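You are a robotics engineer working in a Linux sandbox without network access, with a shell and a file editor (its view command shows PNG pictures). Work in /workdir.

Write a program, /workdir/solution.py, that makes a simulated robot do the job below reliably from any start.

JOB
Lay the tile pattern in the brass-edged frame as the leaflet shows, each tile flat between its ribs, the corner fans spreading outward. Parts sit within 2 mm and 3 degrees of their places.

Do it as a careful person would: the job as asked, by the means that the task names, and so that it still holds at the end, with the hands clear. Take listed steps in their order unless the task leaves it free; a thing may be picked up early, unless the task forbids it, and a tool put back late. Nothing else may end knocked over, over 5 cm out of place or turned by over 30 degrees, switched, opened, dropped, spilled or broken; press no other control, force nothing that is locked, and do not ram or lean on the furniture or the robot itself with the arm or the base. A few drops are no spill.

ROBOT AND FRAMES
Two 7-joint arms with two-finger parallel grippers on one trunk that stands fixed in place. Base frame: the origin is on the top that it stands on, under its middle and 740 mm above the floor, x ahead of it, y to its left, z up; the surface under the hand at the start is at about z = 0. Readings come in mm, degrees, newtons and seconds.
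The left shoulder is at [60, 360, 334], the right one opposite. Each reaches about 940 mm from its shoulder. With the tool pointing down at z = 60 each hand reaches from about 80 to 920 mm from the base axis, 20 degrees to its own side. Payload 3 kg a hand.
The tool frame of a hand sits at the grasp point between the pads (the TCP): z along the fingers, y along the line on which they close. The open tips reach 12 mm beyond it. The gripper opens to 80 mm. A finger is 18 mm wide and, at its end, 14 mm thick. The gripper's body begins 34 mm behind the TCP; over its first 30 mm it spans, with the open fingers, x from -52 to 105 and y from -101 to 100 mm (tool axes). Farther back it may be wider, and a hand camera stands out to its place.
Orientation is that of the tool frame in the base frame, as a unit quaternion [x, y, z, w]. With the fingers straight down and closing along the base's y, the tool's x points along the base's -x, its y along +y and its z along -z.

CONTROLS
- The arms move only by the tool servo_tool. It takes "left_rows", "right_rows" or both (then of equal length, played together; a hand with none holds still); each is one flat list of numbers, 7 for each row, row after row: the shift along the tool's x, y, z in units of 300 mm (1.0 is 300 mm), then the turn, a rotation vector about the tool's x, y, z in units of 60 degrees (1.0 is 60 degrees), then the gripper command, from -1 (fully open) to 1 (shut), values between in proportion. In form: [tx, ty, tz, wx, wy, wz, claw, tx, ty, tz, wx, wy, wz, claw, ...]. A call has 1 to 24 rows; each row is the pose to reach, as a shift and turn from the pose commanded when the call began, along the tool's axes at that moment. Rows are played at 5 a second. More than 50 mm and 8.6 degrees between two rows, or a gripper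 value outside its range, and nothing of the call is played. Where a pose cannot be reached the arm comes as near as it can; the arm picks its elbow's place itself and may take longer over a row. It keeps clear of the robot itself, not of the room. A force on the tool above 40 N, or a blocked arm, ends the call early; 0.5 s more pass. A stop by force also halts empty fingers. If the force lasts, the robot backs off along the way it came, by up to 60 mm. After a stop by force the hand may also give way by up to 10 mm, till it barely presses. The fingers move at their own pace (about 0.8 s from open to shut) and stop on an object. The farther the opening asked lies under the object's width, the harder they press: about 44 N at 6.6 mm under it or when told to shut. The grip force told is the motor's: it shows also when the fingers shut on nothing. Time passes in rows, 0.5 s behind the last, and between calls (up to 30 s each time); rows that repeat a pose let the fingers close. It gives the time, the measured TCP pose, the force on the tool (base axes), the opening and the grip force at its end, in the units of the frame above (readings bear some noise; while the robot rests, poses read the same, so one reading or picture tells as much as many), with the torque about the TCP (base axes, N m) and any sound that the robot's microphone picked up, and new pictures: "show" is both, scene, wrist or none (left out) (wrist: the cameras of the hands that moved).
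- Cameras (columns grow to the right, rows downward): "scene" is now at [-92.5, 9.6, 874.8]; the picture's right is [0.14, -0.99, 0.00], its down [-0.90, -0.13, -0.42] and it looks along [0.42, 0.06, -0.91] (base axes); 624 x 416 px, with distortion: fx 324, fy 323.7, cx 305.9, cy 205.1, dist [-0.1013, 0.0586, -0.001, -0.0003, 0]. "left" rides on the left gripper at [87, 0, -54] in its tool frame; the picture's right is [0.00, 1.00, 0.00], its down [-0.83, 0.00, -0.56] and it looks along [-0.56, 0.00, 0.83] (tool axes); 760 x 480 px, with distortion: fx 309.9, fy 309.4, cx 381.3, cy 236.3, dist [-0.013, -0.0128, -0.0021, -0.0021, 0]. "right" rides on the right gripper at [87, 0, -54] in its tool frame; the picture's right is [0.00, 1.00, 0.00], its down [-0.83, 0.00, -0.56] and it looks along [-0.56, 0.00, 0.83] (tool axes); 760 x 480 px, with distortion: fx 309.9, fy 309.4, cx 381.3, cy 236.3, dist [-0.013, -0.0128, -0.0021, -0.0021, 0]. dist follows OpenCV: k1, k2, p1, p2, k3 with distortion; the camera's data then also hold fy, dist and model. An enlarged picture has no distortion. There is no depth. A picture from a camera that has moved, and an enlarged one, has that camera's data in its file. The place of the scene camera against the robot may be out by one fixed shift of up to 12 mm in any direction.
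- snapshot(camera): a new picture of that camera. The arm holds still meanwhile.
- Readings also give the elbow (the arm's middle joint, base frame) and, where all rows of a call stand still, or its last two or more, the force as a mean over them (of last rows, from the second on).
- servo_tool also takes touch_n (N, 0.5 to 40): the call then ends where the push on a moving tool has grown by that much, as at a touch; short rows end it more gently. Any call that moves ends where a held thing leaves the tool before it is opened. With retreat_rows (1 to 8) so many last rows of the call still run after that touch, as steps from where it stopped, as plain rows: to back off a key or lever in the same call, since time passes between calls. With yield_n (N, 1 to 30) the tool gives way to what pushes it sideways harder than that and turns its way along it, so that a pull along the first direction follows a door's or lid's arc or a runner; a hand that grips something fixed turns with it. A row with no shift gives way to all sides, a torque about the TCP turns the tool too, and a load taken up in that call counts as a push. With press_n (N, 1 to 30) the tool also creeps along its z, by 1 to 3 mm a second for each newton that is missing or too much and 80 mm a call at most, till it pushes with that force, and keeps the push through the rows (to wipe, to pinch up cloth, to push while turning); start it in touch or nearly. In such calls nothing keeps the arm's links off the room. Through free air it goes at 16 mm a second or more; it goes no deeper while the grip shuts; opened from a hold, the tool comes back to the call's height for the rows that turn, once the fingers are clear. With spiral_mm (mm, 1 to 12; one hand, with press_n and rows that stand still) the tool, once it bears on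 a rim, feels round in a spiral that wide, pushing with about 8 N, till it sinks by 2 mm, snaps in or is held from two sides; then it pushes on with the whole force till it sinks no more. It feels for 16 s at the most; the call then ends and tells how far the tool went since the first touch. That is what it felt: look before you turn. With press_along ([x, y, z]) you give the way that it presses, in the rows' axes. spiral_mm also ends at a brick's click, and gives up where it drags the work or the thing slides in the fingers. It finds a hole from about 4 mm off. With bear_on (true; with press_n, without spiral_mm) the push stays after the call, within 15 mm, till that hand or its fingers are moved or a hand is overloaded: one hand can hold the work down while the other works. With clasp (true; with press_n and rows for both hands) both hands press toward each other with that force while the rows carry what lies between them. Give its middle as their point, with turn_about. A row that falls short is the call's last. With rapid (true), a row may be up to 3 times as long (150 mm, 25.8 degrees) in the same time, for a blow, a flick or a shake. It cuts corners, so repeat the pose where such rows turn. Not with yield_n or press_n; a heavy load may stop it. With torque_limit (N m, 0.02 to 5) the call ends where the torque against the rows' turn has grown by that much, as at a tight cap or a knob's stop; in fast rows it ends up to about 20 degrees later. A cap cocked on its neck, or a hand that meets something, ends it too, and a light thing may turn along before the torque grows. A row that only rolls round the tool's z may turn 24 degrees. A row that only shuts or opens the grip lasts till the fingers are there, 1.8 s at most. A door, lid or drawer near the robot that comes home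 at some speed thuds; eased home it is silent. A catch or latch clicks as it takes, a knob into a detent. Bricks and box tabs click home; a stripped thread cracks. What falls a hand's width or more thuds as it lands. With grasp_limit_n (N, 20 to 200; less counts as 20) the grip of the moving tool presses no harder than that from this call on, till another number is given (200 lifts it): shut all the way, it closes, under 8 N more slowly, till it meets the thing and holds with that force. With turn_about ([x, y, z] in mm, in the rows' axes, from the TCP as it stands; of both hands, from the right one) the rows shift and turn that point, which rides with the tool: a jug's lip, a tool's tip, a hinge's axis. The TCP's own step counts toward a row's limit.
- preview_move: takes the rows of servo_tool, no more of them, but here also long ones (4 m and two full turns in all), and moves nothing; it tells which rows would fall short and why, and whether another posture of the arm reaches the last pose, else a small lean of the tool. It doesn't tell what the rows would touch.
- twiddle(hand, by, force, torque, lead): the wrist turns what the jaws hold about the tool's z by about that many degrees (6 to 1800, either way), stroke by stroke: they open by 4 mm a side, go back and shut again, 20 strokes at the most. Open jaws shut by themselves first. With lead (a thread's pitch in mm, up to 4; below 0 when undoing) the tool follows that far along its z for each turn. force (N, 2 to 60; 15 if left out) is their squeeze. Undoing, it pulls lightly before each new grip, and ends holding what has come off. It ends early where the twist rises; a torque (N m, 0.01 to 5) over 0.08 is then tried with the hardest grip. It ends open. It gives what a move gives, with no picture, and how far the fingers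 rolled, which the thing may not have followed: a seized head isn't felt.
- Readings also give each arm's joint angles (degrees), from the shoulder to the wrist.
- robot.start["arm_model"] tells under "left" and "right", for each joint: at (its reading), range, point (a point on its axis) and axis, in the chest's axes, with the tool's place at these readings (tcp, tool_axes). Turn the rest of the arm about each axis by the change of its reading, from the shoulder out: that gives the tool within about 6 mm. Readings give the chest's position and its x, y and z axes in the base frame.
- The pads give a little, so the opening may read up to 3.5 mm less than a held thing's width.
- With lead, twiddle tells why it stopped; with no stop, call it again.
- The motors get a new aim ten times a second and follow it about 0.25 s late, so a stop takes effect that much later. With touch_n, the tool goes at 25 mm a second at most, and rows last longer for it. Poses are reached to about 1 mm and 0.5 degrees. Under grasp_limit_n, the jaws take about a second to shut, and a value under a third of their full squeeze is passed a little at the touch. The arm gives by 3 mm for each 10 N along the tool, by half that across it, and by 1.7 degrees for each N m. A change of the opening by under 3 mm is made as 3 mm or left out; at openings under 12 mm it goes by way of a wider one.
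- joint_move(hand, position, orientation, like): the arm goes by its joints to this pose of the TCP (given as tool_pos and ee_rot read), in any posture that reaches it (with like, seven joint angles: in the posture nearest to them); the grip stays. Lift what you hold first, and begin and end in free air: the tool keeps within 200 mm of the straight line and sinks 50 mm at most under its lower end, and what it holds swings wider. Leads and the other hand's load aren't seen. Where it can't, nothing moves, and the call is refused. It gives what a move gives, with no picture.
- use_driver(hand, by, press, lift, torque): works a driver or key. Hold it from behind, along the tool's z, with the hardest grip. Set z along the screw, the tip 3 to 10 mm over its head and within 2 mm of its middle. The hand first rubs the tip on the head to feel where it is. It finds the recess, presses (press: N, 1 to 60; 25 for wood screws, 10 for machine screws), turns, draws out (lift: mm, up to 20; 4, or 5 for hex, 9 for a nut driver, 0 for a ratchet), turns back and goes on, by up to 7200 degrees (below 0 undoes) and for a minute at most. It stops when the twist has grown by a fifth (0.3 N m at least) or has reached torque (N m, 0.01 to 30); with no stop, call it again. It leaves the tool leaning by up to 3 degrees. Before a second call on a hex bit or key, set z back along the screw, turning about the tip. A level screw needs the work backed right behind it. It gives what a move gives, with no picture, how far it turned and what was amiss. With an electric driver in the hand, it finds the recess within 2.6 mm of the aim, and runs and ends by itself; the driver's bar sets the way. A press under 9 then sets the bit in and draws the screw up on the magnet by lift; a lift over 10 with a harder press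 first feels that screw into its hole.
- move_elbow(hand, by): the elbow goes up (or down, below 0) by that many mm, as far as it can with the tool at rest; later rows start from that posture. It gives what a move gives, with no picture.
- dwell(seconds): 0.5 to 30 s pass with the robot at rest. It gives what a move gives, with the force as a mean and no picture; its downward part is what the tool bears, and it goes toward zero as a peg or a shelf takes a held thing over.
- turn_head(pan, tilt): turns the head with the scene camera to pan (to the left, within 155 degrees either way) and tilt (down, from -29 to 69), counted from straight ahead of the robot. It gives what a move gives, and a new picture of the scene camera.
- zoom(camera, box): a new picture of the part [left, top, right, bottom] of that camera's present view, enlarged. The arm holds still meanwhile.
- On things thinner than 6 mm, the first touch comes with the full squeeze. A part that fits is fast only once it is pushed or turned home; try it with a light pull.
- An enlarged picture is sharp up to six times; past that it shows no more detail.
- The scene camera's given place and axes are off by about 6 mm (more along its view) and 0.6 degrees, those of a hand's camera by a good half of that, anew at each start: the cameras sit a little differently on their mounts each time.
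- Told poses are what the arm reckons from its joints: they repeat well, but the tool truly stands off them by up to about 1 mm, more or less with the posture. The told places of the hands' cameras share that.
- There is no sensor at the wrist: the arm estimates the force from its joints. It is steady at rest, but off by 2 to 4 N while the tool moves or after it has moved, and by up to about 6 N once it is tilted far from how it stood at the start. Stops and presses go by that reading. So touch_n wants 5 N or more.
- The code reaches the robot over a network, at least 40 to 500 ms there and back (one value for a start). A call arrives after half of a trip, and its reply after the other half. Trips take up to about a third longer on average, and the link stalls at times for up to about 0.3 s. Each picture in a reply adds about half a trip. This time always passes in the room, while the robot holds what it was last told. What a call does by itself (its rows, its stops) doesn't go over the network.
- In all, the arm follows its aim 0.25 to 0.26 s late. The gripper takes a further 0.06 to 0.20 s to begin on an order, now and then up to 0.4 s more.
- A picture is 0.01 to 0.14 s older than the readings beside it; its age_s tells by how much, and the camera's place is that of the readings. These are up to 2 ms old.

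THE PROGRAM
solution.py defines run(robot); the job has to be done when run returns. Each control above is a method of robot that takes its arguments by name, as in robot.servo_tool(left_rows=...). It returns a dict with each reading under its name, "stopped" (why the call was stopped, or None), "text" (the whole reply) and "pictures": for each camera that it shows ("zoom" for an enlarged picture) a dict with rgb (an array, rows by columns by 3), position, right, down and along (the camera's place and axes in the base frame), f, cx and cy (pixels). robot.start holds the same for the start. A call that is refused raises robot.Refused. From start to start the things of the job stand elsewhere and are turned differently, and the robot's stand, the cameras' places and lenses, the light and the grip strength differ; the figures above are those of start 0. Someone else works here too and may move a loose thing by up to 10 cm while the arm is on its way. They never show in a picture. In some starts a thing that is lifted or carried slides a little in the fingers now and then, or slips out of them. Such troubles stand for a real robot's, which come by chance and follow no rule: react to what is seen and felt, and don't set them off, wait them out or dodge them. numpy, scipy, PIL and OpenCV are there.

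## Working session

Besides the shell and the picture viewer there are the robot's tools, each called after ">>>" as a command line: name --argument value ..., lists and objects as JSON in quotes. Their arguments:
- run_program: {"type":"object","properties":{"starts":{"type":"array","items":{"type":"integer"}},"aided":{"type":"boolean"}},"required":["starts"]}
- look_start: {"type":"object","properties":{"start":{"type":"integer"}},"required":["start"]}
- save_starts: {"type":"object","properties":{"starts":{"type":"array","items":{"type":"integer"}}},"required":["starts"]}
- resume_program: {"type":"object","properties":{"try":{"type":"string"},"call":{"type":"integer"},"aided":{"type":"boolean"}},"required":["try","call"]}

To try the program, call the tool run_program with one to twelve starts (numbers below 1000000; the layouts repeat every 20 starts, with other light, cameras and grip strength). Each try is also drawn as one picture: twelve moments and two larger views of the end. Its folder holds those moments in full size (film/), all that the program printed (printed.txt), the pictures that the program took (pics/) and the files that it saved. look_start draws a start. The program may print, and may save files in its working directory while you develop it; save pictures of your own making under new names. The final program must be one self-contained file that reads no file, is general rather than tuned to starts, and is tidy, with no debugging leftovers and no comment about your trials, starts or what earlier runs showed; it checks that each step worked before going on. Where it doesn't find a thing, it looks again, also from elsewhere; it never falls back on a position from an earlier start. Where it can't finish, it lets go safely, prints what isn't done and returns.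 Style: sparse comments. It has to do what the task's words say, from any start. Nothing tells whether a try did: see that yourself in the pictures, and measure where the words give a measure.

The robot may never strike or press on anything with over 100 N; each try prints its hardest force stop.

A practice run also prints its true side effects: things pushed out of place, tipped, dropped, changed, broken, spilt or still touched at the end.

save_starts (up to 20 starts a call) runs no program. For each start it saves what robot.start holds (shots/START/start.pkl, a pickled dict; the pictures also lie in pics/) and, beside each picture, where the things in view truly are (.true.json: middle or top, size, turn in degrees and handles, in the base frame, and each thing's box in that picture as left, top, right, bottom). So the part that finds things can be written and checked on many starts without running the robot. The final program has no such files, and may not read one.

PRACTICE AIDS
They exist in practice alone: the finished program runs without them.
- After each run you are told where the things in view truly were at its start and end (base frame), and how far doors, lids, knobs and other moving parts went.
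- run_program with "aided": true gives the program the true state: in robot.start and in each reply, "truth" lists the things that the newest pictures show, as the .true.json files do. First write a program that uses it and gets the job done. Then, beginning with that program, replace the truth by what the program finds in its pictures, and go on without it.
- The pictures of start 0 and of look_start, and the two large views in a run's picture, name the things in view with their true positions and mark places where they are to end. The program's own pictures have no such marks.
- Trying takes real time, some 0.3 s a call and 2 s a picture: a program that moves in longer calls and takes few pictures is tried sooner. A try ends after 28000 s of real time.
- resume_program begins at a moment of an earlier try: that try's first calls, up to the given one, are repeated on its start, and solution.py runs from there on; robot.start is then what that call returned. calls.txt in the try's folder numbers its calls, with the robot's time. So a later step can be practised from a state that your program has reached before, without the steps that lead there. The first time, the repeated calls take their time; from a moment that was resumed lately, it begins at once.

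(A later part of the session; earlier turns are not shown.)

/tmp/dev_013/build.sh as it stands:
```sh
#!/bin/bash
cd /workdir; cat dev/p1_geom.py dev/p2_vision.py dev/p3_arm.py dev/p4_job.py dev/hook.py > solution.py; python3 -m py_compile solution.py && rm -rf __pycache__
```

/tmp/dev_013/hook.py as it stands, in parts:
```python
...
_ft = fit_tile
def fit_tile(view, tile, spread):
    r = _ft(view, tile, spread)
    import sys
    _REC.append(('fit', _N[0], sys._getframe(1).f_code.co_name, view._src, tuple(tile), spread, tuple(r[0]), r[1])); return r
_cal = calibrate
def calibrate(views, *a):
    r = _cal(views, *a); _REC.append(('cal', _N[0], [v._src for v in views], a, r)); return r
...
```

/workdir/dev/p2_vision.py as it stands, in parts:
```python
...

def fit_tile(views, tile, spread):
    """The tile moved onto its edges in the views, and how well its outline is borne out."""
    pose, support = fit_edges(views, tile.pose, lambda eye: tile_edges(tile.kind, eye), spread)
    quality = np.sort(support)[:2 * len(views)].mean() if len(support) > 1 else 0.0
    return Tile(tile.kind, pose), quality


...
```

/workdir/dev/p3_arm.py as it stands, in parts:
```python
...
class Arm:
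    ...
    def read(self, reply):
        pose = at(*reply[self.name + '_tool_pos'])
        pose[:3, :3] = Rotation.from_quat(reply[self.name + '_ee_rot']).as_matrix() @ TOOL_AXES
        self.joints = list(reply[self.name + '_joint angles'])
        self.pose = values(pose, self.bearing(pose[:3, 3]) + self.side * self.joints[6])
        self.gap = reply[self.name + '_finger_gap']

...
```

```bash
cd /workdir; wc dev/p4_job.py; sed -n 1,380p dev/p4_job.py
```

```text
  606  3480 30162 dev/p4_job.py

# The job

class Job:
    def __init__(self, robot):
        self.robot = robot
        self.arms = [Arm(robot, 'left'), Arm(robot, 'right')]
        self.head, self.head_mount = None, six()
        self.frame, self.leaflet = None, None
        self.loose, self.laid, self.confirmed = [], [], []
        self.lost_at, self.stuck_in, self.failed = None, None, []

    # Getting about

    def card(self):
        return Box(self.leaflet @ at(pitch=CARD_LEAN) @ at(2, 0, CARD_LENGTH / 2),
                   (2, CARD_WIDTH / 2, CARD_LENGTH / 2))

    def room(self):
        """The leaflet, its foot and the counter behind it."""
        return [self.card(),
                Box(self.leaflet @ at(CARD_FOOT / 2, 0, 3), (CARD_FOOT / 2, CARD_WIDTH / 2, 3)),
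                Box(matrix(self.frame) @ at(555, 0, 290), (200, 1500, 30))]

    def own_body(self):
        bases = [Box(at(arm.shoulder[0] - 20, arm.shoulder[1], 200), (95, 100, 200)) for arm in self.arms]
        return bases + [Box(at(z=450), (45, 45, 450))]

    def seated(self, pocket, frame):
        return Tile(pocket.kind, matrix(frame) @ at(pocket.x, pocket.y, BED, pocket.yaw))

    def known_tiles(self):
        return self.loose + [self.seated(pocket, self.frame) for pocket in self.laid]

    def on_table(self, without=None):
        boxes = [tile_box(tile) for tile in self.known_tiles() if tile is not without]
        return boxes + [Box(matrix(self.frame) @ at(z=5), (FRAME_HALF, FRAME_HALF, 5)),
                        Box(matrix(self.frame) @ at(z=9), (101, 101, 9))]

    def routes(self, arm, start, goal):
        """Ever longer lists of stops from start to goal, within reach and clear of the room."""
        hulls = HAND_HULLS + finger_hulls(50) + ([tile_points(arm.held)] if arm.held else [])
        boxes = self.room() + self.own_body()
        ends = clearance(matrix([start, goal]), hulls, boxes)
        least_slack = min(8, arm.slack([start, goal])) - 1
        rng = np.random.default_rng(0)
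        options = [[start, goal]]
        for count in (1, 2) * 250:
            shares = np.sort(rng.uniform(-0.3, 1.3, (count, 3)).clip(0, 1), 0)
            vias = start + shares[:, [0, 0, 1, 2, 2, 2]] * (goal - start)
            vias[:, :2] += rng.normal(0, rng.uniform(20, 170), (count, 2))
            options.append([start, *vias, goal])
        lengths = [norm(np.diff(stops, axis=0) * (1, 1, 1, 3, 3, 3), axis=1).sum() for stops in options]
        shortest = 0
        for k in np.argsort(lengths):
            path = between(options[k], 15, 8)
            if lengths[k] < shortest or arm.slack(path) < least_slack:
                continue
            wanted = np.min([ends[0] + 0.1 * norm(path - start, axis=1),
                             ends[1] + 0.1 * norm(path - goal, axis=1)], 0).clip(None, 20) - 1
            if all((clearance(matrix(path[n::4]), hulls, boxes) > wanted[n::4]).all()
                   for n in range(min(4, len(path)))):
                shortest = lengths[k] + 90
                yield options[k][1:]

    def way(self, arm, start, goal, before=(), after=()):
        """A route that the robot confirms along with the moves before and after it, or None."""
        return next((stops for stops in islice(self.routes(arm, start, goal), 3)
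                     if arm.reaches([*before, *stops, *after])), None)

    def follow(self, arm, stops):
        arm.trail += [arm.aim, *stops[:-1]]
        arm.go(*stops)

    def travel(self, arm, goal):
        """Move to the goal, if need be after going back some of the way that the arm came."""
        while (stops := self.way(arm, arm.aim, goal)) is None:
            if not arm.trail:
                raise Retry(f'no free way for the {arm.name} arm')
            note('back', arm.name, arm.trail[-1])
            arm.go(arm.trail.pop())
        self.follow(arm, stops)

    def park(self, *arms):
        for arm in arms:
            if abs(arm.pose - arm.parking).max() > 10:
                self.travel(arm, arm.parking)
                arm.trail = []
                arm.untwist()

    def make_way_for(self, arm):
        self.park(*[other for other in self.arms if other is not arm])

    def look_from(self, arm, q):
        """A view with shut fingers from this pose, or None if the hand cannot go there."""
        if arm.slack(q) < 0 or clearance(matrix(q), HAND_HULLS + finger_hulls(0), self.room())[0] < 15:
            return None
        self.make_way_for(arm)
        stops = self.way(arm, arm.aim, q)
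        if stops is None:
            return None
        arm.opening = 0
        self.follow(arm, stops)
        return arm.look()

    # Finding things

    def scene(self, points):
        self.head.pose = self.head.told @ matrix(self.head_mount)
        picture = self.robot.zoom(camera='scene', box=zoom_box(self.head, points))['pictures']['zoom']
        return View(picture, matrix(self.head_mount))

    def frame_view(self, half):
        return self.scene(placed(matrix(self.frame), block((-half, half), (-half, half), (0, BED + THICK))))

    def prepare(self):
        for arm in self.arms:
            arm.opening = 0
            drawn_back = six(400, arm.pose[1], max(arm.pose[2], 320))
            arm.go(drawn_back, six(380, 480 * arm.side, 300, 30 * arm.side), arm.parking)
            arm.untwist()
            note('parked', arm.joints)
        for pan, tilt in ((0, 65), (0, 55), (25, 62), (-25, 62)):
            self.head = View(self.robot.turn_head(pan=pan, tilt=tilt)['pictures']['scene'], np.eye(4))
            self.frame = find_frame([self.head])
            self.leaflet = None if self.frame is None else find_leaflet(self.head, self.frame)
            if self.leaflet is not None:
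                break
        else:
            raise Stuck('the frame and its leaflet were not found')
        close_up = self.frame_view(200)
        self.frame = rough = calibrate([close_up], six(), self.frame, six(), six(10, 10, 0, 3), (6, 5, 3, 2))[1]
        for arm in self.arms:
            if not (self.calibrate_arm(arm, 0) or self.calibrate_arm(arm, 25)):
                raise Stuck(f'the {arm.name} camera does not make out the brass edge')
            self.frame = np.mean([a.frame for a in self.arms if a.frame is not None], 0)
            shift = six(*(self.frame - rough)[:3] @ close_up.told[:3, :3])
            self.head_mount = calibrate([close_up], shift, self.frame, six(9, 9, 9, 0.6, 0.6, 0.6),
                                        six(), (6, 4, 3, 2))[0]
            self.head.pose = self.head.told @ matrix(self.head_mount)
            self.update_leaflet(self.head)

    def update_leaflet(self, view):
        leaflet = find_leaflet(view, self.frame)
        if leaflet is not None:
            self.leaflet = leaflet

    def calibrate_arm(self, arm, higher):
        """Learn the camera's mount and the frame's pose and height as this arm reckons them."""
        side = arm.side
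        spots = [(0, 0, 160, 0, 25), (-20, 0, 65, 0), (50, -70, 80, 0), (50, 70, 80, 0),
                 (30, 50 * side, 80, -90 * side), (-60, 50 * side, 80, -90 * side),
                 (0, -30 * side, 65, -90 * side), (-60, -70, 80, -180 * side),
                 (-60, 70, 80, -180 * side), (-10, 0, 65, -180 * side)]
        views = [view for spot in spots if (view := self.look_from(arm, self.frame + six(*spot) + six(z=higher)))]
        frame = find_frame(views) if len(views) > 3 else None
        if frame is None:
            return False
        spreads = six(5, 5, 8, 0.5, 0.5, 0.5), six(10, 10, 0, 3)
        mount, frame, good = calibrate(views, six(), np.r_[frame[:3], self.frame[3:]], *spreads, (8, 6, 4, 3))
        if good:
            above = frame + six(z=55, yaw=-90 * side)
            self.travel(arm, above)
            touch = arm.feel(above - six(z=37), BED + TIP)
            note('bed', arm.name, touch)
            if touch is not None and abs(touch - BED - TIP) < 3:
                frame[2] = touch - BED - TIP
            arm.go(above)
            arm.mount, arm.frame, _ = calibrate(views, mount, frame, *spreads, (2.5, 1.5))
        return good

    def free_pockets(self, kind):
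        return [pocket for pocket in POCKETS if pocket.kind == kind and pocket not in self.laid]

    def missing(self):
        """Kinds of which fewer loose tiles are known than the pattern still needs."""
        return [kind for kind in SIZE
                if sum(tile.kind == kind for tile in self.loose) < len(self.free_pockets(kind))]

    def forget(self, tile):
        self.loose = [other for other in self.loose if other is not tile]
        self.lost_at = tile.pose[:3, 3]

    def scan(self, view, xs, ys):
        points = ground(np.arange(*xs, 2.0), np.arange(*ys, 2.0), 7)
        hidden = behind_leaflet(self.leaflet, view.pose[:3, 3], points)
        hidden |= abs(placed(inv(matrix(self.frame)), points)[..., :2]).max(-1) < 104
        for _, tile in sorted(find_tiles(view, points, hidden, self.missing()), key=lambda f: -f[0]):
            rivals = [other for other in self.loose
                      if clearance(np.eye(4), [tile_points(tile)], [tile_box(flattened(other))])[0] < -4]
            # Glare can make a green tile pass for cream, never the other way round.
            if tile.kind == 'green' and [other.kind for other in rivals] == ['cream']:
                self.forget(rivals.pop())
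            if not rivals:
                self.loose.append(tile)

    def survey(self):
        """Find the tiles that lie on the table: by the head's camera, then by the hands'."""
        self.park(*self.arms)
        self.loose = [tile for tile in self.loose if not is_flat(tile)]
        x, y = self.frame[:2]
        self.update_leaflet(self.scene(block((x - 130, x + 350), (y - 300, y + 300), (0,))))
        for ys in ((y - 260, y + 260), (y + 110, y + 660), (y - 660, y - 110)):
            self.scan(self.scene(block((70, x + 350), ys, (0,))), (40, x + 355), (ys[0] - 60, ys[1] + 60))
        for spot, arm in product(range(5), self.arms):
            s = arm.side
            q = [six(380, 300 * s, 190, 0, 30), six(x + 180, y + 400 * s, 190, 0, 20),
                 six(380, 530 * s, 190, 20 * s, 30), six(300, 90 * s, 190, -30 * s, 30),
                 six(x - 10, y, 190, 0, 25)][spot]
            if self.missing() and (view := self.look_from(arm, q)):
                self.scan(view, (max(40, q[0] - 320), min(x + 355, q[0] + 260)), (q[1] - 340, q[1] + 340))
        self.lost_at = None

    def look_around(self, kind, near):
        """Look for one tile from several sides; it may lie tilted on other things."""
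        views = []
        for arm, height in product(sorted(self.arms, key=lambda a: norm(a.pose[:2] - near[:2])), (120, 190)):
            for turn in (0, -60, -120, -180):
                yaw = arm.bearing(near) + (turn + 50) * arm.side
                if len(views) < 4 and (view := self.look_from(arm, six(*near[:2], height, yaw))):
                    views.append(view)
        card = self.card()
        known = [tile_points(tile) for tile in self.known_tiles() if tile.kind == kind]
        known.append(placed(card.pose, block((-1, 1), (-1, 1), (-1, 1)) * card.half))
        tile = find_fallen(views, kind, near, known) if len(views) > 1 else None
        if tile is not None:
            self.loose.append(flattened(tile) if is_flat(tile) else tile)

    def search(self, kind):
        """Look for a tile where it was lost, then all over the table, then on the frame."""
        near, self.lost_at = self.lost_at, None
        if near is not None:
            self.look_around(kind, near)
        if kind in self.missing():
            self.survey()
        for x, y in ((0, 0), (0, 130), (0, -130)):
            if kind in self.missing():
                self.look_around(kind, placed(matrix(self.frame), (x, y, 0)))

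    # Planning

    def effort(self, arm, line, hulls):
        """A cost for a short move of the hand, or None if it is out of reach or not clear."""
        slack = arm.slack(line)
        if slack < 0 or any(other is arm and norm(line[0] - q) < 6 for other, q in self.failed):
            return None
        free = clearance(matrix(line), hulls, self.room()).min()
        if free < 5 or placed(matrix(line[0]), np.vstack(HAND_HULLS))[:, 2].min() < 6:
            return None
        cramped = ramp(clearance(matrix(line), hulls, self.own_body()).min(), 40, -10)
        return (150 / free + 60 / (slack + 3) + 30 * cramped + norm(line[0, :2] - arm.shoulder[:2]) / 70
                + 2 * (abs(arm.pose[1]) > 650))

    def grasps(self, tile, pitches):
        """The ways to pinch a loose tile that keep the hand clear, with a cost for each."""
        length, width = SIZE[tile.kind]
        around, yaw = self.on_table(tile), values(tile.pose)[3]
        shifts = (0, -2, 2) if length == width else np.array([0, -1, 1, -2, 2]) * length / 12
        fits = list(product((BITE,) if is_flat(tile) else (BITE, 7, 5, 3.5), (10, 6)))
        for turn, pitch, shift in product(range(-360, 361, 90 if length == width else 180), pitches, shifts):
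            for bite, play in fits:
                q = values(tile.pose @ at(yaw=turn) @ at(shift, 0, THICK - bite + tip_depth(pitch), 0, pitch),
                           yaw + turn)
                line = np.array([backed_off(q, d) for d in (0, 20, 40, HOVER)])
                hulls = HAND_HULLS + finger_hulls(width + play)
                snug = clearance(matrix(line[:2]), hulls, around).min()
                if snug > (2 if play > 6 else 0.6):
                    for arm in self.arms:
                        if (effort := self.effort(arm, line, hulls)) is not None:
                            cost = effort + 8 / snug + 10 - play + 3 * (BITE - bite) + 40 * abs(shift) / length
                            yield Grasp(cost + 0.3 * abs(pitch), arm, tile, q, width + play)
                    break

    def placings(self, grasp, pocket):
        """Costs, tile poses and hand poses with which a grasped tile goes into the pocket."""
        arm, tile = grasp.arm, grasp.tile
        for turn in range(0, 360, SYMMETRY[tile.kind]):
            target = self.seated(pocket, arm.frame).pose @ at(yaw=turn)
            q = values(target @ inv(tile.pose) @ matrix(grasp.pose), arm.bearing(target[:3, 3]) - 45 * arm.side)
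            q[2] = BED + THICK + TIP
            slack, free = arm.slack(q), clearance(matrix(q), HAND_HULLS, self.room())[0]
            if slack > 0 and free > -2:
                yield 40 / (free + 4) + 60 / (slack + 3) + abs(q[3] - grasp.pose[3]) / 60, target, q

    def direct_plans(self, tiles, pockets):
        return sorted(((grasp.cost + cost, grasp, pocket, target, q)
                       for tile in tiles for grasp in self.grasps(tile, (0,)) for pocket in pockets
                       for cost, target, q in self.placings(grasp, pocket)), key=lambda plan: plan[0])

    def approach(self, arm, q, goal):
        """Stops to a hover over q, if the arm can also go down to q and on to the goal."""
        if any(other is arm and norm(q - pose) < 6 for other, pose in self.failed):
            return None
        self.make_way_for(arm)
        hover = backed_off(q, HOVER)
        there = self.way(arm, arm.aim, hover, after=[backed_off(q, -12)])
        if there is None:
            self.failed.append((arm, q))
        elif self.way(arm, hover, backed_off(goal, 30), there, [backed_off(goal, -5)]) is not None:
            return there
        return None

    def spare_spots(self, tile, turns):
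        """Free places on the table, nearest first, from which this tile could be laid."""
        x, y = self.frame[:2]
        now = values(tile.pose)
        spots = np.array([six(sx, y + sy, 0, now[3] + turn) for sx, sy, turn in
                          product(np.arange(190, x + 70, 25), np.arange(-400, 401, 25), turns)])
        shape = [tile_points(Tile(tile.kind, np.eye(4)))]
        spots = spots[(clearance(matrix(spots), shape, self.on_table(tile) + self.room() + self.own_body()) > 26)
                      & (norm((spots - now)[:, :2], axis=1) > 25)]
        for spot in sorted(spots, key=lambda s: norm((s - now)[:4]) + norm(s[:2] - (x, y))):
            known, self.loose = self.loose, [other for other in self.loose if other is not tile]
            plans = self.direct_plans([Tile(tile.kind, matrix(spot))], self.free_pockets(tile.kind)[:1])
            self.loose = known
            if plans and plans[0][0] < 28:
                yield spot

    def resting_place(self, arm, tile, q, spots):
        """The first hand pose that puts a tile held at q on one of the spots, or None."""
        yaw, around = values(tile.pose)[3], self.on_table(tile)
        for spot in spots:
            goal = values(matrix(spot) @ inv(tile.pose) @ matrix(q), q[3] + spot[3] - yaw)
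            if (arm.slack([goal, backed_off(goal, HOVER)]) > 10
                    and clearance(matrix(goal), HAND_HULLS, self.room() + self.own_body())[0] > 20
                    and clearance(matrix(goal), HAND_HULLS + finger_hulls(52), around)[0] > 5):
                return goal
        return None

    # Handling

    def recognise(self, arm, tile):
        """The tile as the hovering hand's camera sees it."""
        length, width = SIZE[tile.kind]
        views = [arm.look(placed(tile.pose, block((-length / 2 - 25, length / 2 + 25), (-45, 45), (0, THICK))))]
        seen = fit_tile(views, tile, six(4, 4, 0, 3))[0] if is_flat(tile) else tile
        seen, quality = fit_tile(views, seen, six(1.5, 1.5, 0.3, 1.5))
        note('hover', tile.kind, values(inv(tile.pose) @ seen.pose), quality)
        if quality < (0.33 if is_flat(tile) else 0.2) or (
                tile.kind == 'corner' and norm(onto_fan(views[0], seen)[0].pose - seen.pose) > 0.1):
            raise Retry(f'the {tile.kind} tile is not where it was')
        return seen

    def pick(self, grasp, stops):
        """Take a tile by its sides and measure how it sits in the hand."""
        arm, tile = grasp.arm, grasp.tile
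        arm.opening = grasp.opening
        self.follow(arm, stops)
        self.forget(tile)
        seen = self.recognise(arm, tile)
        self.failed.append((arm, grasp.pose))
        q = values(seen.pose @ inv(tile.pose) @ matrix(grasp.pose), grasp.pose[3])
        arm.settle(backed_off(q, 20), six(1, 1, 3, 1, 1.5, 1.5))
        if is_flat(tile):
            table = q[2] - THICK + BITE
            touch = arm.feel(backed_off(q, -9), table)
            note('table', touch and touch - table)
            if touch is None or abs(touch - table) > 2.5:
                raise Retry('something is in the way of the fingers')
            seen = Tile(tile.kind, at(z=touch - table) @ seen.pose)
            arm.settle(q + six(z=touch - table), six(1.5, 0.8, 0.8, 1, 1, 1))
        elif (touch := arm.feel(q, q[2] + 5)) is not None and touch > q[2] + 3:
            raise Retry('something is in the way of the fingers')
        arm.grip(0)
        if abs(arm.gap - SIZE[tile.kind][1]) > 4:
            arm.grip(grasp.opening)
            raise Retry(f'the fingers missed the {tile.kind} tile')
        self.failed.pop()
        arm.held = centred(Tile(tile.kind, inv(matrix(arm.pose)) @ seen.pose))
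        note('grip', arm.gap, values(arm.held.pose))
        if is_flat(tile):
            self.measure(arm, six(0.8, 0.4, 0.2, 0.3))
        arm.go(backed_off(arm.aim, 38))
        if not is_flat(tile):
            self.measure(arm, six(1, 0.3, 1, 0.3, 2))

    def measure(self, arm, spread):
        """Update the held tile's pose from a picture; the spread is in the hand's axes."""
        if abs(arm.gap - SIZE[arm.held.kind][1]) > 4:
            raise Retry(f'the {arm.held.kind} tile slipped out')
```

```bash
cd /workdir; sed -n '381,$p' dev/p4_job.py
```

```text
        hand = matrix(arm.pose)
        tile = Tile(arm.held.kind, hand @ arm.held.pose)
        points = tile_points(tile)
        views = [arm.look(points + 9 * np.sign(points - points.mean(0)))]
        if abs(arm.held.pose[0, 1]) > 0.5:
            spread = spread[[1, 0, 2, 3, 5, 4]]
        tile = fit_tile(views, tile, spread)[0]
        tile, quality = fit_tile(views, tile, spread / 3)
        note('held', values(inv(hand) @ tile.pose), quality)
        if quality > 0.3:
            arm.held = centred(Tile(tile.kind, inv(hand) @ tile.pose))
        return quality > 0.3

    def set_down(self, arm, q):
        self.travel(arm, backed_off(q, 38))
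        arm.feel(backed_off(q, -6), q[2] + 4)
        tile = flattened(Tile(arm.held.kind, matrix(arm.pose) @ arm.held.pose))
        arm.held = None
        self.loose.append(tile)
        arm.grip(SIZE[tile.kind][1] + 12)
        arm.rise(HOVER)

    def lay(self, arm, pocket, target, yaw):
        """Lower the held tile over its pocket till the fingers or the tile touch, and let go."""
        def hand_for(height):
            return values(target @ at(z=height) @ inv(arm.held.pose), yaw)

        self.travel(arm, hand_for(26))
        if not (self.measure(arm, six(0.1, 0.3, 2, 0.3, 2)) or self.measure(arm, six(4, 0.3, 4, 0.3, 8))):
            raise Retry(f'the {pocket.kind} tile has shifted in the fingers')
        lowest = max(arm.frame[2] + BED + THICK + TIP, hand_for(0)[2])
        ready = hand_for(max(8, lowest + 3 - hand_for(0)[2]))
        arm.settle(ready, six(0.35, 0.35, 1, 14 / SIZE[pocket.kind][0] + 0.1, 0.7, 0.7))
        note('aim', ready - arm.pose)
        touch = arm.feel(arm.aim - six(z=14), lowest)
        note('down', touch and touch - lowest)
        arm.held, self.lost_at = None, target[:3, 3]
        arm.grip(SIZE[pocket.kind][1] + 8)
        arm.go(arm.aim + six(z=10))
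        self.press_home(arm, pocket, six(*target[:2, 3], 0, yaw))

    def press_home(self, arm, pocket, q):
        """Press on a tile, and rub it about if it stands proud, till it is level with the rest."""
        level = arm.frame[2] + BED + THICK + TIP
        over = six(*q[:2], level + 10, q[3])
        arm.go(over)
        arm.grip(0)
        for reach in (2, 4, None):
            touch = arm.feel(over - six(z=14), level + (reach != 2) * 3, 8)
            note('press', touch and touch - level)
            if touch is None or touch < level + 0.75 or reach is None:
                break
            arm.rub([arm.aim + reach * six(*xy) for xy in RUBBING], 7)
            arm.go(over)
        arm.rise(level + 35)
        if touch is None or abs(touch - level) > 1:
            self.stuck_in = pocket
            raise Retry(f'the {pocket.kind} tile does not lie flat')
        self.laid.append(pocket)
        self.lost_at, self.failed = None, []

    def touches(self, point, shift, pitches):
        """Arms, poses and approaches with which shut fingers press on a point and move by a shift."""
        options = []
        for arm, yaw, pitch in product(self.arms, range(-240, 241, 30), pitches):
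            q = six(*point, yaw, pitch) + six(z=tip_depth(pitch))
            line = np.array([q, q + shift / 2, q + shift, backed_off(q, HOVER)])
            if (effort := self.effort(arm, line, HAND_HULLS + finger_hulls(0))) is not None:
                options.append((effort + 0.2 * pitch, arm, q))
        for _, arm, q in sorted(options, key=lambda option: option[0])[:15]:
            if (stops := self.approach(arm, q, q + shift)) is not None:
                yield arm, q, stops

    def drag(self, tile, goal):
        """Slide a tile that cannot be pinched under the fingertips; says if that was possible."""
        shift = six(*goal[:2] - tile.pose[:2, 3])
        for arm, q, stops in self.touches(placed(tile.pose, (0, 0, THICK)), shift, (0, 20, 40)):
            note('DRAG', tile.kind, arm.name, q, shift)
            arm.opening = 0
            self.follow(arm, stops)
            self.forget(tile)
            arm.go(backed_off(q, 14))
            if arm.feel(backed_off(q, -6), q[2] + 3) is not None:
                arm.rub([arm.aim + shift], 7)
                self.lost_at, self.stuck_in = arm.pose[:3], None
            arm.rise(q[2] + 50)
            return True
        return False

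    # The steps

    def misfit(self, tile, pocket):
        """How far a tile's corners are from their places in a pocket, seen from above."""
        place = self.seated(pocket, self.frame).pose
        return min(norm((tile_points(Tile(tile.kind, place @ at(yaw=turn))) - tile_points(tile))[::2, :2],
                        axis=1).max() for turn in range(0, 360, SYMMETRY[tile.kind]))

    def finish_in_place(self, tiles, pockets):
        for tile, pocket in product(tiles, pockets):
            if pocket is not self.stuck_in and self.misfit(tile, pocket) < 4:
                top = placed(self.seated(pocket, self.frame).pose, (0, 0, THICK))
                for arm, q, stops in self.touches(top, six(), (0,)):
                    note('INPLACE', pocket, arm.name, q)
                    self.follow(arm, stops)
                    self.forget(tile)
                    self.press_home(arm, pocket, q)
                    return True
        return False

    def carry_straight(self, tiles, pockets):
        for cost, grasp, pocket, target, q in self.direct_plans(tiles, pockets)[:60]:
            if (stops := self.approach(grasp.arm, grasp.pose, q)) is not None:
                note('PLAN', pocket, grasp.arm.name, grasp.pose, q[3], cost)
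                self.pick(grasp, stops)
                self.lay(grasp.arm, pocket, target, q[3])
                return True
        return False

    def carry_aside(self, tiles, pockets):
        """Move a tile that only a leaning hand can take to a better place."""
        for tile in tiles:
            spots = list(islice(self.spare_spots(tile, (0, -45, 45, -90, 90)), 25))
            for grasp in sorted(self.grasps(tile, (0, 10, -10, 20, -20, 30, 40)), key=lambda g: g.cost)[:25]:
                goal = self.resting_place(grasp.arm, tile, grasp.pose, spots)
                if goal is not None and (stops := self.approach(grasp.arm, grasp.pose, goal)) is not None:
                    note('RELAY', tile.kind, grasp.arm.name, grasp.pose, goal, grasp.cost)
                    self.pick(grasp, stops)
                    self.set_down(grasp.arm, goal)
                    return True
        return False

    def slide_aside(self, tiles, pockets):
        for tile in tiles:
            now, shape = values(tile.pose), [tile_points(Tile(tile.kind, np.eye(4)))]
            if is_flat(tile):
                boxes = self.on_table(tile) + self.room()
                least = min(2, clearance(tile.pose, shape, boxes)[0])
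                goals = (spot for spot in self.spare_spots(tile, (0,))
                         if clearance(matrix(between([now, spot], 8, 8)), shape, boxes).min() >= least)
            else:
                pocket = min(pockets, key=lambda p: self.misfit(tile, p))
                goals = [values(self.seated(pocket, self.frame).pose)]
            if any(self.drag(tile, goal) for goal in islice(goals, 3)):
                return True
        return False

    def advance(self):
        """Do the next thing for the first pocket that is still free."""
        kind = next(pocket.kind for pocket in POCKETS if pocket not in self.laid)
        if kind in self.missing():
            self.search(kind)
        tiles = [tile for tile in self.loose if tile.kind == kind]
        if not tiles:
            raise Retry(f'no {kind} tile is in sight')
        tiles = [tile for tile in tiles if not is_flat(tile)] or tiles
        for means in (self.finish_in_place, self.carry_straight, self.carry_aside, self.slide_aside):
            if means(tiles, self.free_pockets(kind)):
                return
        self.failed = []
        self.forget(tiles[0])
        raise Retry(f'no way to take a {kind} tile')

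    def empty_hands(self):
        """After a mishap: get clear, and put down or note the loss of what was held."""
        for arm in self.arms:
            arm.rise(HOVER)
            if arm.held is None:
                continue
            arm.grip(0)
            tile = Tile(arm.held.kind, matrix(arm.pose) @ arm.held.pose)
            if abs(arm.gap - SIZE[tile.kind][1]) < 4:
                goal = self.resting_place(arm, tile, arm.pose, self.spare_spots(tile, (0, -45, 45)))
                self.set_down(arm, six(*arm.pose[:2], TIP, arm.pose[3]) if goal is None else goal)
                tile = self.loose[-1]
            arm.held = None
            self.forget(tile)

    def inspect(self):
        """Compare the frame with the pattern; a pocket in doubt is taken up again, once."""
        self.park(*self.arms)
        view = self.frame_view(170)
        reference = shades(view.rgb)['reference']
        for pocket in POCKETS:
            tile = self.seated(pocket, self.frame)
            note('inspect', pocket, likeness(view, tile, reference))
            if pocket not in self.confirmed and likeness(view, tile, reference) < 0.45:
                self.confirmed.append(pocket)
                self.laid.remove(pocket)
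                self.lost_at = tile.pose[:3, 3]
        return len(self.laid) == len(POCKETS)

    def work(self):
        self.prepare()
        self.survey()
        idle = 0
        while idle < 14:
            done = len(self.laid)
            try:
                self.empty_hands()
                if done < len(POCKETS):
                    self.advance()
                elif self.inspect():
                    return
            except Retry as trouble:
                note('RETRY', trouble)
                print('Trying again:', trouble)
            idle = 0 if len(self.laid) > done else idle + 1
        raise Stuck('the work makes no headway')

    def give_up(self, reason):
        left = [pocket.kind for pocket in POCKETS if pocket not in self.laid]
        print(f'Not finished, since {reason}. Still to lay: {", ".join(left) or "nothing"}.')
        try:
            if self.leaflet is not None:
                self.empty_hands()
                self.park(*self.arms)
        except Retry as trouble:
            print('The hands are not parked:', trouble)


def run(robot):
    job = Job(robot)
    try:
        job.work()
    except (Stuck, Retry, robot.Refused) as reason:
        job.give_up(reason)
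```

```bash
cd /workdir; cat dev/ed.py dev/lg.sh dev/off.py dev/t15.py dev/t14.py; python3 - <<'E'
import re
s=open('dev/hook.py').read()
s=s.replace("def fit_tile(view, tile, spread):\n    r = _ft(view, tile, spread)","def fit_tile(views, tile, spread):\n    r = _ft(views, tile, spread)")
s=s.replace("f_code.co_name, view._src, tuple(tile)","f_code.co_name, [v._src for v in views], tuple(tile)")
s=s.replace("_cal = calibrate\n","""_ff = find_fallen
def find_fallen(views, kind, near, known):
    r = _ff(views, kind, near, known); _REC.append(('fallen', _N[0], [v._src for v in views], kind, near, known, r and tuple(r))); return r
_cal = calibrate
""")
open('dev/hook.py','w').write(s)
E
dev/build.sh
```

```text
def edit(path,*pairs):
    s=open('/workdir/dev/'+path).read()
    for a,b in pairs:
        assert s.count(a)==1,(path,s.count(a),a)
        s=s.replace(a,b)
    open('/workdir/dev/'+path,'w').write(s)
#!/bin/bash
grep -v -E "cand|calib 1 |leaflet|untwist| aim | table | grip " /workdir/runs/$1/log.txt | sed -E 's/ +/ /g; s/Pocket\(kind=//; s/\[ /[/g; s/another posture of the arm reaches the last pose/AP/; s/preview row [0-9, ]+/preview/' | cut -c1-${2:-150}
import sys,pickle,time,glob,json; sys.path.insert(0,'/workdir/dev')
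exec(open('/workdir/dev/p1_geom.py').read()); exec(open('/workdir/dev/p2_vision.py').read())
np.set_printoptions(precision=2,suppress=True,linewidth=170)
VERB=[False]
def note(*a):
    if VERB[0]: print(*[np.round(x,2) if isinstance(x,(float,np.floating)) else x for x in a])
from layouts import things
def draw(view,tiles,gain=1.4):
    im=np.clip(np.nan_to_num(view.rgb,nan=20)*gain,0,255).astype(np.uint8)[...,::-1].copy()
    for t in tiles:
        for p,_,s in tile_edges(t.kind,placed(inv(t.pose),view.pose[:3,3])):
            for u in view.project(placed(t.pose,p)): cv2.circle(im,tuple(int(round(x*8)) for x in u),8,(255,255,0) if s else (255,0,255),-1,cv2.LINE_AA,3)
    return im
def load(run):
    return pickle.load(open(f'/workdir/runs/{run}/rec.pkl','rb'))
_IDX={}
def picfile(run,p):
    if run not in _IDX:
        n=[r[1] for r in load(run) if r[0]=='call' and r[2] in('zoom','snapshot','turn_head')]
        fs=sorted((f for f in glob.glob(f'/workdir/runs/{run}/pics/*.png') if not f.split('/')[-1].startswith('000')),key=lambda f:int(f.split('/')[-1].split('_')[0]))
        _IDX[run]=dict(zip(n[::-1],fs[::-1]))
    return _IDX[run][p if isinstance(p,int) else p['_n']]
def getview(run,src,mount=None):
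    p,m,h=src; p=dict(p)
    p['rgb']=cv2.imread(picfile(run,p))[...,::-1]; return View(p,m if mount is None else mount,h)
def sheet(ims,cols,w=480,out='/workdir/dev/a.png'):
    h=int(w*480/760); ims=[cv2.resize(i,(w,h),interpolation=cv2.INTER_AREA) for i in ims]
    while len(ims)%cols: ims.append(ims[0]*0)
    cv2.imwrite(out,np.vstack([np.hstack(ims[i:i+cols]) for i in range(0,len(ims),cols)]))
def label(im,t): cv2.putText(im,t,(5,24),0,.8,(0,255,255),2); return im
exec(open('/workdir/dev/off.py').read())
run=sys.argv[1]; ns=[int(a) for a in sys.argv[2:]]
R=load(run); ims=[]
for n in ns:
    fits=[r for r in R if r[0]=='fit' and r[1]==n]
    if fits:
        v=getview(run,fits[-1][3]); ims.append(label(draw(v,[Tile(*fits[-1][6])]),str(n)))
    else: ims.append(label(cv2.imread(picfile(run,n)),str(n)))
sheet(ims,3 if len(ims)>4 else 2,640)
exec(open('/workdir/dev/off.py').read())
def show(run,a,b):
    for r in load(run):
        if r[0]=='call' and a<=r[1]<=b:
            d=r[4]
            if 'time' not in d: print(r[1],r[2]); continue
            s=[k for k in('left','right') if k+'_tool_pos' in d]
            s=min(s,key=lambda k:d[k+'_tool_pos'][2])
            print(r[1],r[2],{k:v for k,v in r[3].items() if k not in('show','box','camera')},d['time'],s,d[s+'_tool_pos'],'F',d.get(s+'_force'),'gap',d[s+'_finger_gap'],d[s+'_grip_force'],(d.get('stopped') or '')[:70])
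if __name__=='__main__': show(sys.argv[1],int(sys.argv[2]),int(sys.argv[3]))
```

>>> run_program --starts '[0,1,3,4,10,14]'

```text
start 0: the program ran to its end; ended at 875 s after 552 calls; force stops 1, the hardest at 40 N; side effects: none; picture: runs/014_start0/film.png
truly, at the start (base frame, mm): flower tile middle [385.0, 229.0, 6.0], turned -138.0 degrees; oblong tile middle [199.0, 280.0, 6.0], turned -74.0 degrees; border tile middle [203.0, 367.0, 6.0], turned 7.0 degrees; corner tile middle [360.0, -139.0, 6.0], turned -79.0 degrees; oblong tile middle [123.0, -53.0, 6.0], turned -84.0 degrees; border tile middle [354.0, 428.0, 6.0], turned -58.0 degrees; corner tile middle [362.0, -200.0, 6.0], turned 38.0 degrees; oblong tile middle [282.0, -146.0, 6.0], turned -62.0 degrees; border tile middle [327.0, -277.0, 6.0], turned -7.0 degrees; corner tile middle [449.0, 379.0, 6.0], turned -102.0 degrees; oblong tile middle [292.0, 237.0, 6.0], turned -77.0 degrees; border tile middle [357.0, -358.0, 6.0], turned 14.0 degrees; corner tile middle [433.0, -223.0, 6.0], turned 81.0 degrees; leaflet middle [547.0, 42.0, 133.0], turned -90.0 degrees
truly, at the end (base frame, mm): flower tile middle [306.0, 49.0, 18.0], turned -180.0 degrees; oblong tile middle [261.0, 73.0, 18.0], turned -89.0 degrees; border tile middle [387.0, 50.0, 18.0], turned -90.0 degrees; corner tile middle [387.0, -33.0, 18.0], turned -90.0 degrees; oblong tile middle [328.0, 94.0, 18.0], turned -180.0 degrees; border tile middle [223.0, 50.0, 18.0], turned -89.0 degrees; corner tile middle [224.0, 132.0, 18.0], turned 90.0 degrees; oblong tile middle [349.0, 27.0, 18.0], turned -90.0 degrees; border tile middle [305.0, -32.0, 18.0], turned 0.0 degrees; corner tile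 middle [223.0, -32.0, 18.0], turned -179.0 degrees; oblong tile middle [284.0, 7.0, 18.0], turned 0.0 degrees; border tile middle [306.0, 132.0, 18.0], turned 0.0 degrees; corner tile middle [388.0, 132.0, 18.0], turned 0.0 degrees
Trying again: the right arm stopped: stopped in row 4 (right hand): the held thing left the tool; the commanded pose is now the measured one

start 1: the program ran to its end; ended at 912 s after 947 calls; force stops 0; side effects: none; picture: runs/014_start1/film.png
truly, at the start (base frame, mm): flower tile middle [413.0, 344.0, 6.0], turned -122.0 degrees; oblong tile middle [180.0, 363.0, 6.0], turned -59.0 degrees; border tile middle [318.0, 486.0, 6.0], turned 12.0 degrees; corner tile middle [342.0, -53.0, 6.0], turned -156.0 degrees; oblong tile middle [131.0, 31.0, 6.0], turned 118.0 degrees; border tile middle [389.0, 579.0, 6.0], turned 28.0 degrees; corner tile middle [451.0, -118.0, 6.0], turned -4.0 degrees; oblong tile middle [238.0, -45.0, 6.0], turned -115.0 degrees; border tile middle [235.0, -182.0, 6.0], turned -6.0 degrees; corner tile middle [485.0, 460.0, 6.0], turned -120.0 degrees; oblong tile middle [307.0, 400.0, 6.0], turned 161.0 degrees; border tile middle [322.0, -261.0, 6.0], turned -9.0 degrees; corner tile middle [315.0, -107.0, 6.0], turned 72.0 degrees; leaflet middle [554.0, 150.0, 133.0], turned -90.0 degrees
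truly, at the end (base frame, mm): flower tile middle [304.0, 151.0, 18.0], turned -90.0 degrees; oblong tile middle [180.0, 363.0, 6.0], turned -59.0 degrees; border tile middle [318.0, 486.0, 6.0], turned 12.0 degrees; corner tile middle [342.0, -53.0, 6.0], turned -156.0 degrees; oblong tile middle [131.0, 31.0, 6.0], turned 118.0 degrees; border tile middle [389.0, 579.0, 6.0], turned 28.0 degrees; corner tile middle [451.0, -118.0, 6.0], turned -4.0 degrees; oblong tile middle [349.0, 128.0, 18.0], turned -91.0 degrees; border tile middle [235.0, -182.0, 6.0], turned -6.0 degrees; corner tile middle [485.0, 460.0, 6.0], turned -120.0 degrees; oblong tile middle [307.0, 400.0, 6.0], turned 161.0 degrees; border tile middle [322.0, -261.0, 6.0], turned -9.0 degrees; corner tile middle [315.0, -107.0, 6.0], turned 72.0 degrees
Trying again: no way to take a green tile
Trying again: no way to take a green tile
Trying again: no way to take a green tile
Trying again: no way to take a green tile
Trying again: no way to take a green tile
Trying again: no way to take a green tile
Trying again: no way to take a green tile
Trying again: no way to take a green tile
Trying again: no way to take a green tile
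Trying again: no way to take a green tile
Trying again: no way to take a green tile
Trying again: no way to take a green tile
Trying again: no way to take a green tile
Trying again: no way to take a green tile
Not finished, since the work makes no headway. Still to lay: green, cream, cream, border, border, border, border, corner, corner, corner, corner.

start 3: the program ran to its end; ended at 678 s after 480 calls; force stops 0; side effects: none; picture: runs/014_start3/film.png
truly, at the start (base frame, mm): flower tile middle [473.0, 253.0, 6.0], turned -91.0 degrees; oblong tile middle [294.0, 182.0, 6.0], turned -70.0 degrees; border tile middle [358.0, 307.0, 6.0], turned 12.0 degrees; corner tile middle [511.0, -173.0, 6.0], turned -74.0 degrees; oblong tile middle [304.0, -196.0, 6.0], turned -149.0 degrees; border tile middle [314.0, 375.0, 6.0], turned -174.0 degrees; corner tile middle [517.0, -285.0, 6.0], turned -13.0 degrees; oblong tile middle [410.0, -254.0, 6.0], turned -106.0 degrees; border tile middle [317.0, -353.0, 6.0], turned 1.0 degrees; corner tile middle [619.0, 275.0, 6.0], turned -109.0 degrees; oblong tile middle [413.0, 208.0, 6.0], turned -93.0 degrees; border tile middle [399.0, -403.0, 6.0], turned 1.0 degrees; corner tile middle [597.0, -294.0, 6.0], turned 67.0 degrees; leaflet middle [654.0, 0.0, 133.0], turned -90.0 degrees
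truly, at the end (base frame, mm): flower tile middle [405.0, 0.0, 18.0], turned -90.0 degrees; oblong tile middle [450.0, -23.0, 18.0], turned -90.0 degrees; border tile middle [405.0, 82.0, 18.0], turned 0.0 degrees; corner tile middle [487.0, 82.0, 18.0], turned 0.0 degrees; oblong tile middle [428.0, 43.0, 18.0], turned 180.0 degrees; border tile middle [487.0, 1.0, 18.0], turned -90.0 degrees; corner tile middle [486.0, -82.0, 18.0], turned -90.0 degrees; oblong tile middle [361.0, 23.0, 18.0], turned -90.0 degrees; border tile middle [323.0, 0.0, 18.0], turned -90.0 degrees; corner tile middle [324.0, -82.0, 18.0], turned -180.0 degrees; oblong tile middle [383.0, -44.0, 18.0], turned -180.0 degrees; border tile middle [406.0, -82.0, 18.0], turned 0.0 degrees; corner tile middle [323.0, 82.0, 18.0], turned 90.0 degrees
Trying again: the cream tile is not where it was
Trying again: the cream tile is not where it was

start 4: the program ran to its end; ended at 683 s after 425 calls; force stops 0; side effects: none; picture: runs/014_start4/film.png
truly, at the start (base frame, mm): flower tile middle [458.0, 236.0, 6.0], turned 33.0 degrees; oblong tile middle [262.0, 260.0, 6.0], turned -93.0 degrees; border tile middle [430.0, 359.0, 6.0], turned -7.0 degrees; corner tile middle [511.0, -152.0, 6.0], turned -83.0 degrees; oblong tile middle [259.0, -176.0, 6.0], turned 100.0 degrees; border tile middle [394.0, 462.0, 6.0], turned 6.0 degrees; corner tile middle [571.0, -195.0, 6.0], turned 7.0 degrees; oblong tile middle [408.0, -174.0, 6.0], turned -88.0 degrees; border tile middle [438.0, -297.0, 6.0], turned -3.0 degrees; corner tile middle [435.0, 304.0, 6.0], turned -78.0 degrees; oblong tile middle [348.0, 235.0, 6.0], turned -105.0 degrees; border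 tile middle [324.0, -377.0, 6.0], turned 19.0 degrees; corner tile middle [541.0, -308.0, 6.0], turned 123.0 degrees; leaflet middle [654.0, 50.0, 133.0], turned -90.0 degrees
truly, at the end (base frame, mm): flower tile middle [405.0, 50.0, 18.0], turned 0.0 degrees; oblong tile middle [449.0, 27.0, 18.0], turned -90.0 degrees; border tile middle [405.0, -32.0, 18.0], turned 0.0 degrees; corner tile middle [487.0, 132.0, 18.0], turned 0.0 degrees; oblong tile middle [427.0, 93.0, 18.0], turned 180.0 degrees; border tile middle [405.0, 132.0, 18.0], turned 0.0 degrees; corner tile middle [323.0, -32.0, 18.0], turned -179.0 degrees; oblong tile middle [362.0, 73.0, 18.0], turned -90.0 degrees; border tile middle [323.0, 50.0, 18.0], turned 90.0 degrees; corner tile middle [488.0, -32.0, 18.0], turned -89.0 degrees; oblong tile middle [384.0, 6.0, 18.0], turned -180.0 degrees; border tile middle [487.0, 51.0, 18.0], turned 90.0 degrees; corner tile middle [324.0, 132.0, 18.0], turned 90.0 degrees

start 10: the program ran to its end; ended at 793 s after 655 calls; force stops 0; side effects: none; picture: runs/014_start10/film.png
truly, at the start (base frame, mm): flower tile middle [352.0, 180.0, 6.0], turned -92.0 degrees; oblong tile middle [191.0, 146.0, 6.0], turned 135.0 degrees; border tile middle [362.0, 283.0, 6.0], turned -11.0 degrees; corner tile middle [441.0, -225.0, 6.0], turned -68.0 degrees; oblong tile middle [241.0, -288.0, 6.0], turned -63.0 degrees; border tile middle [378.0, 362.0, 6.0], turned -22.0 degrees; corner tile middle [460.0, -352.0, 6.0], turned 46.0 degrees; oblong tile middle [342.0, -249.0, 6.0], turned -96.0 degrees; border tile middle [247.0, -390.0, 6.0], turned -14.0 degrees; corner tile middle [574.0, 192.0, 6.0], turned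 -33.0 degrees; oblong tile middle [287.0, 182.0, 6.0], turned -104.0 degrees; border tile middle [280.0, -484.0, 6.0], turned 154.0 degrees; corner tile middle [412.0, -450.0, 6.0], turned -136.0 degrees; leaflet middle [599.0, -65.0, 133.0], turned -91.0 degrees
truly, at the end (base frame, mm): flower tile middle [355.0, -50.0, 18.0], turned -91.0 degrees; oblong tile middle [311.0, -28.0, 18.0], turned 91.0 degrees; border tile middle [355.0, -132.0, 18.0], turned 0.0 degrees; corner tile middle [436.0, 32.0, 18.0], turned 0.0 degrees; oblong tile middle [377.0, -6.0, 18.0], turned 0.0 degrees; border tile middle [355.0, 32.0, 18.0], turned 0.0 degrees; corner tile middle [273.0, 32.0, 18.0], turned 90.0 degrees; oblong tile middle [399.0, -72.0, 18.0], turned -89.0 degrees; border tile middle [273.0, -50.0, 18.0], turned -90.0 degrees; corner tile middle [415.0, 125.0, 6.0], turned 13.0 degrees; oblong tile middle [333.0, -94.0, 18.0], turned 180.0 degrees; border tile middle [436.0, -49.0, 18.0], turned 90.0 degrees; corner tile middle [437.0, -132.0, 18.0], turned -90.0 degrees
Trying again: the left arm stopped: the arm fell short
Trying again: the left arm stopped: the arm fell short
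Trying again: the left arm stopped: the arm fell short
Trying again: no free way for the left arm
Trying again: no free way for the left arm
Trying again: no free way for the left arm
Trying again: no free way for the left arm
Trying again: no free way for the left arm
Trying again: no free way for the left arm
Trying again: no free way for the left arm
Trying again: no free way for the left arm
Trying again: no free way for the left arm
Trying again: no free way for the left arm
Not finished, since the work makes no headway. Still to lay: corner.
The hands are not parked: no free way for the left arm

start 14: the program ran to its end; ended at 654 s after 434 calls; force stops 2, the hardest at 40 N; side effects: none; picture: runs/014_start14/film.png
truly, at the start (base frame, mm): flower tile middle [413.0, 130.0, 6.0], turned -69.0 degrees; oblong tile middle [211.0, 183.0, 6.0], turned -103.0 degrees; border tile middle [332.0, 257.0, 6.0], turned 0.0 degrees; corner tile middle [433.0, -213.0, 6.0], turned -60.0 degrees; oblong tile middle [221.0, -281.0, 6.0], turned -143.0 degrees; border tile middle [438.0, 381.0, 6.0], turned 2.0 degrees; corner tile middle [463.0, -331.0, 6.0], turned 44.0 degrees; oblong tile middle [352.0, -266.0, 6.0], turned -110.0 degrees; border tile middle [293.0, -379.0, 6.0], turned 17.0 degrees; corner tile middle [537.0, 228.0, 6.0], turned -120.0 degrees; oblong tile middle [286.0, 180.0, 6.0], turned -83.0 degrees; border tile middle [362.0, -464.0, 6.0], turned -18.0 degrees; corner tile middle [415.0, -391.0, 6.0], turned 32.0 degrees; leaflet middle [601.0, -78.0, 133.0], turned -90.0 degrees
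truly, at the end (base frame, mm): flower tile middle [356.0, -51.0, 18.0], turned -90.0 degrees; oblong tile middle [398.0, -72.0, 18.0], turned -90.0 degrees; border tile middle [273.0, -49.0, 18.0], turned -90.0 degrees; corner tile middle [437.0, -133.0, 18.0], turned -90.0 degrees; oblong tile middle [377.0, -7.0, 18.0], turned -180.0 degrees; border tile middle [356.0, 32.0, 18.0], turned 0.0 degrees; corner tile middle [436.0, 32.0, 18.0], turned 0.0 degrees; oblong tile middle [311.0, -27.0, 18.0], turned -89.0 degrees; border tile middle [437.0, -50.0, 18.0], turned 91.0 degrees; corner tile middle [273.0, -131.0, 18.0], turned 180.0 degrees; oblong tile middle [333.0, -93.0, 18.0], turned 0.0 degrees; border tile middle [355.0, -131.0, 18.0], turned 0.0 degrees; corner tile middle [273.0, 32.0, 18.0], turned 90.0 degrees
Trying again: the flower tile is not where it was
```

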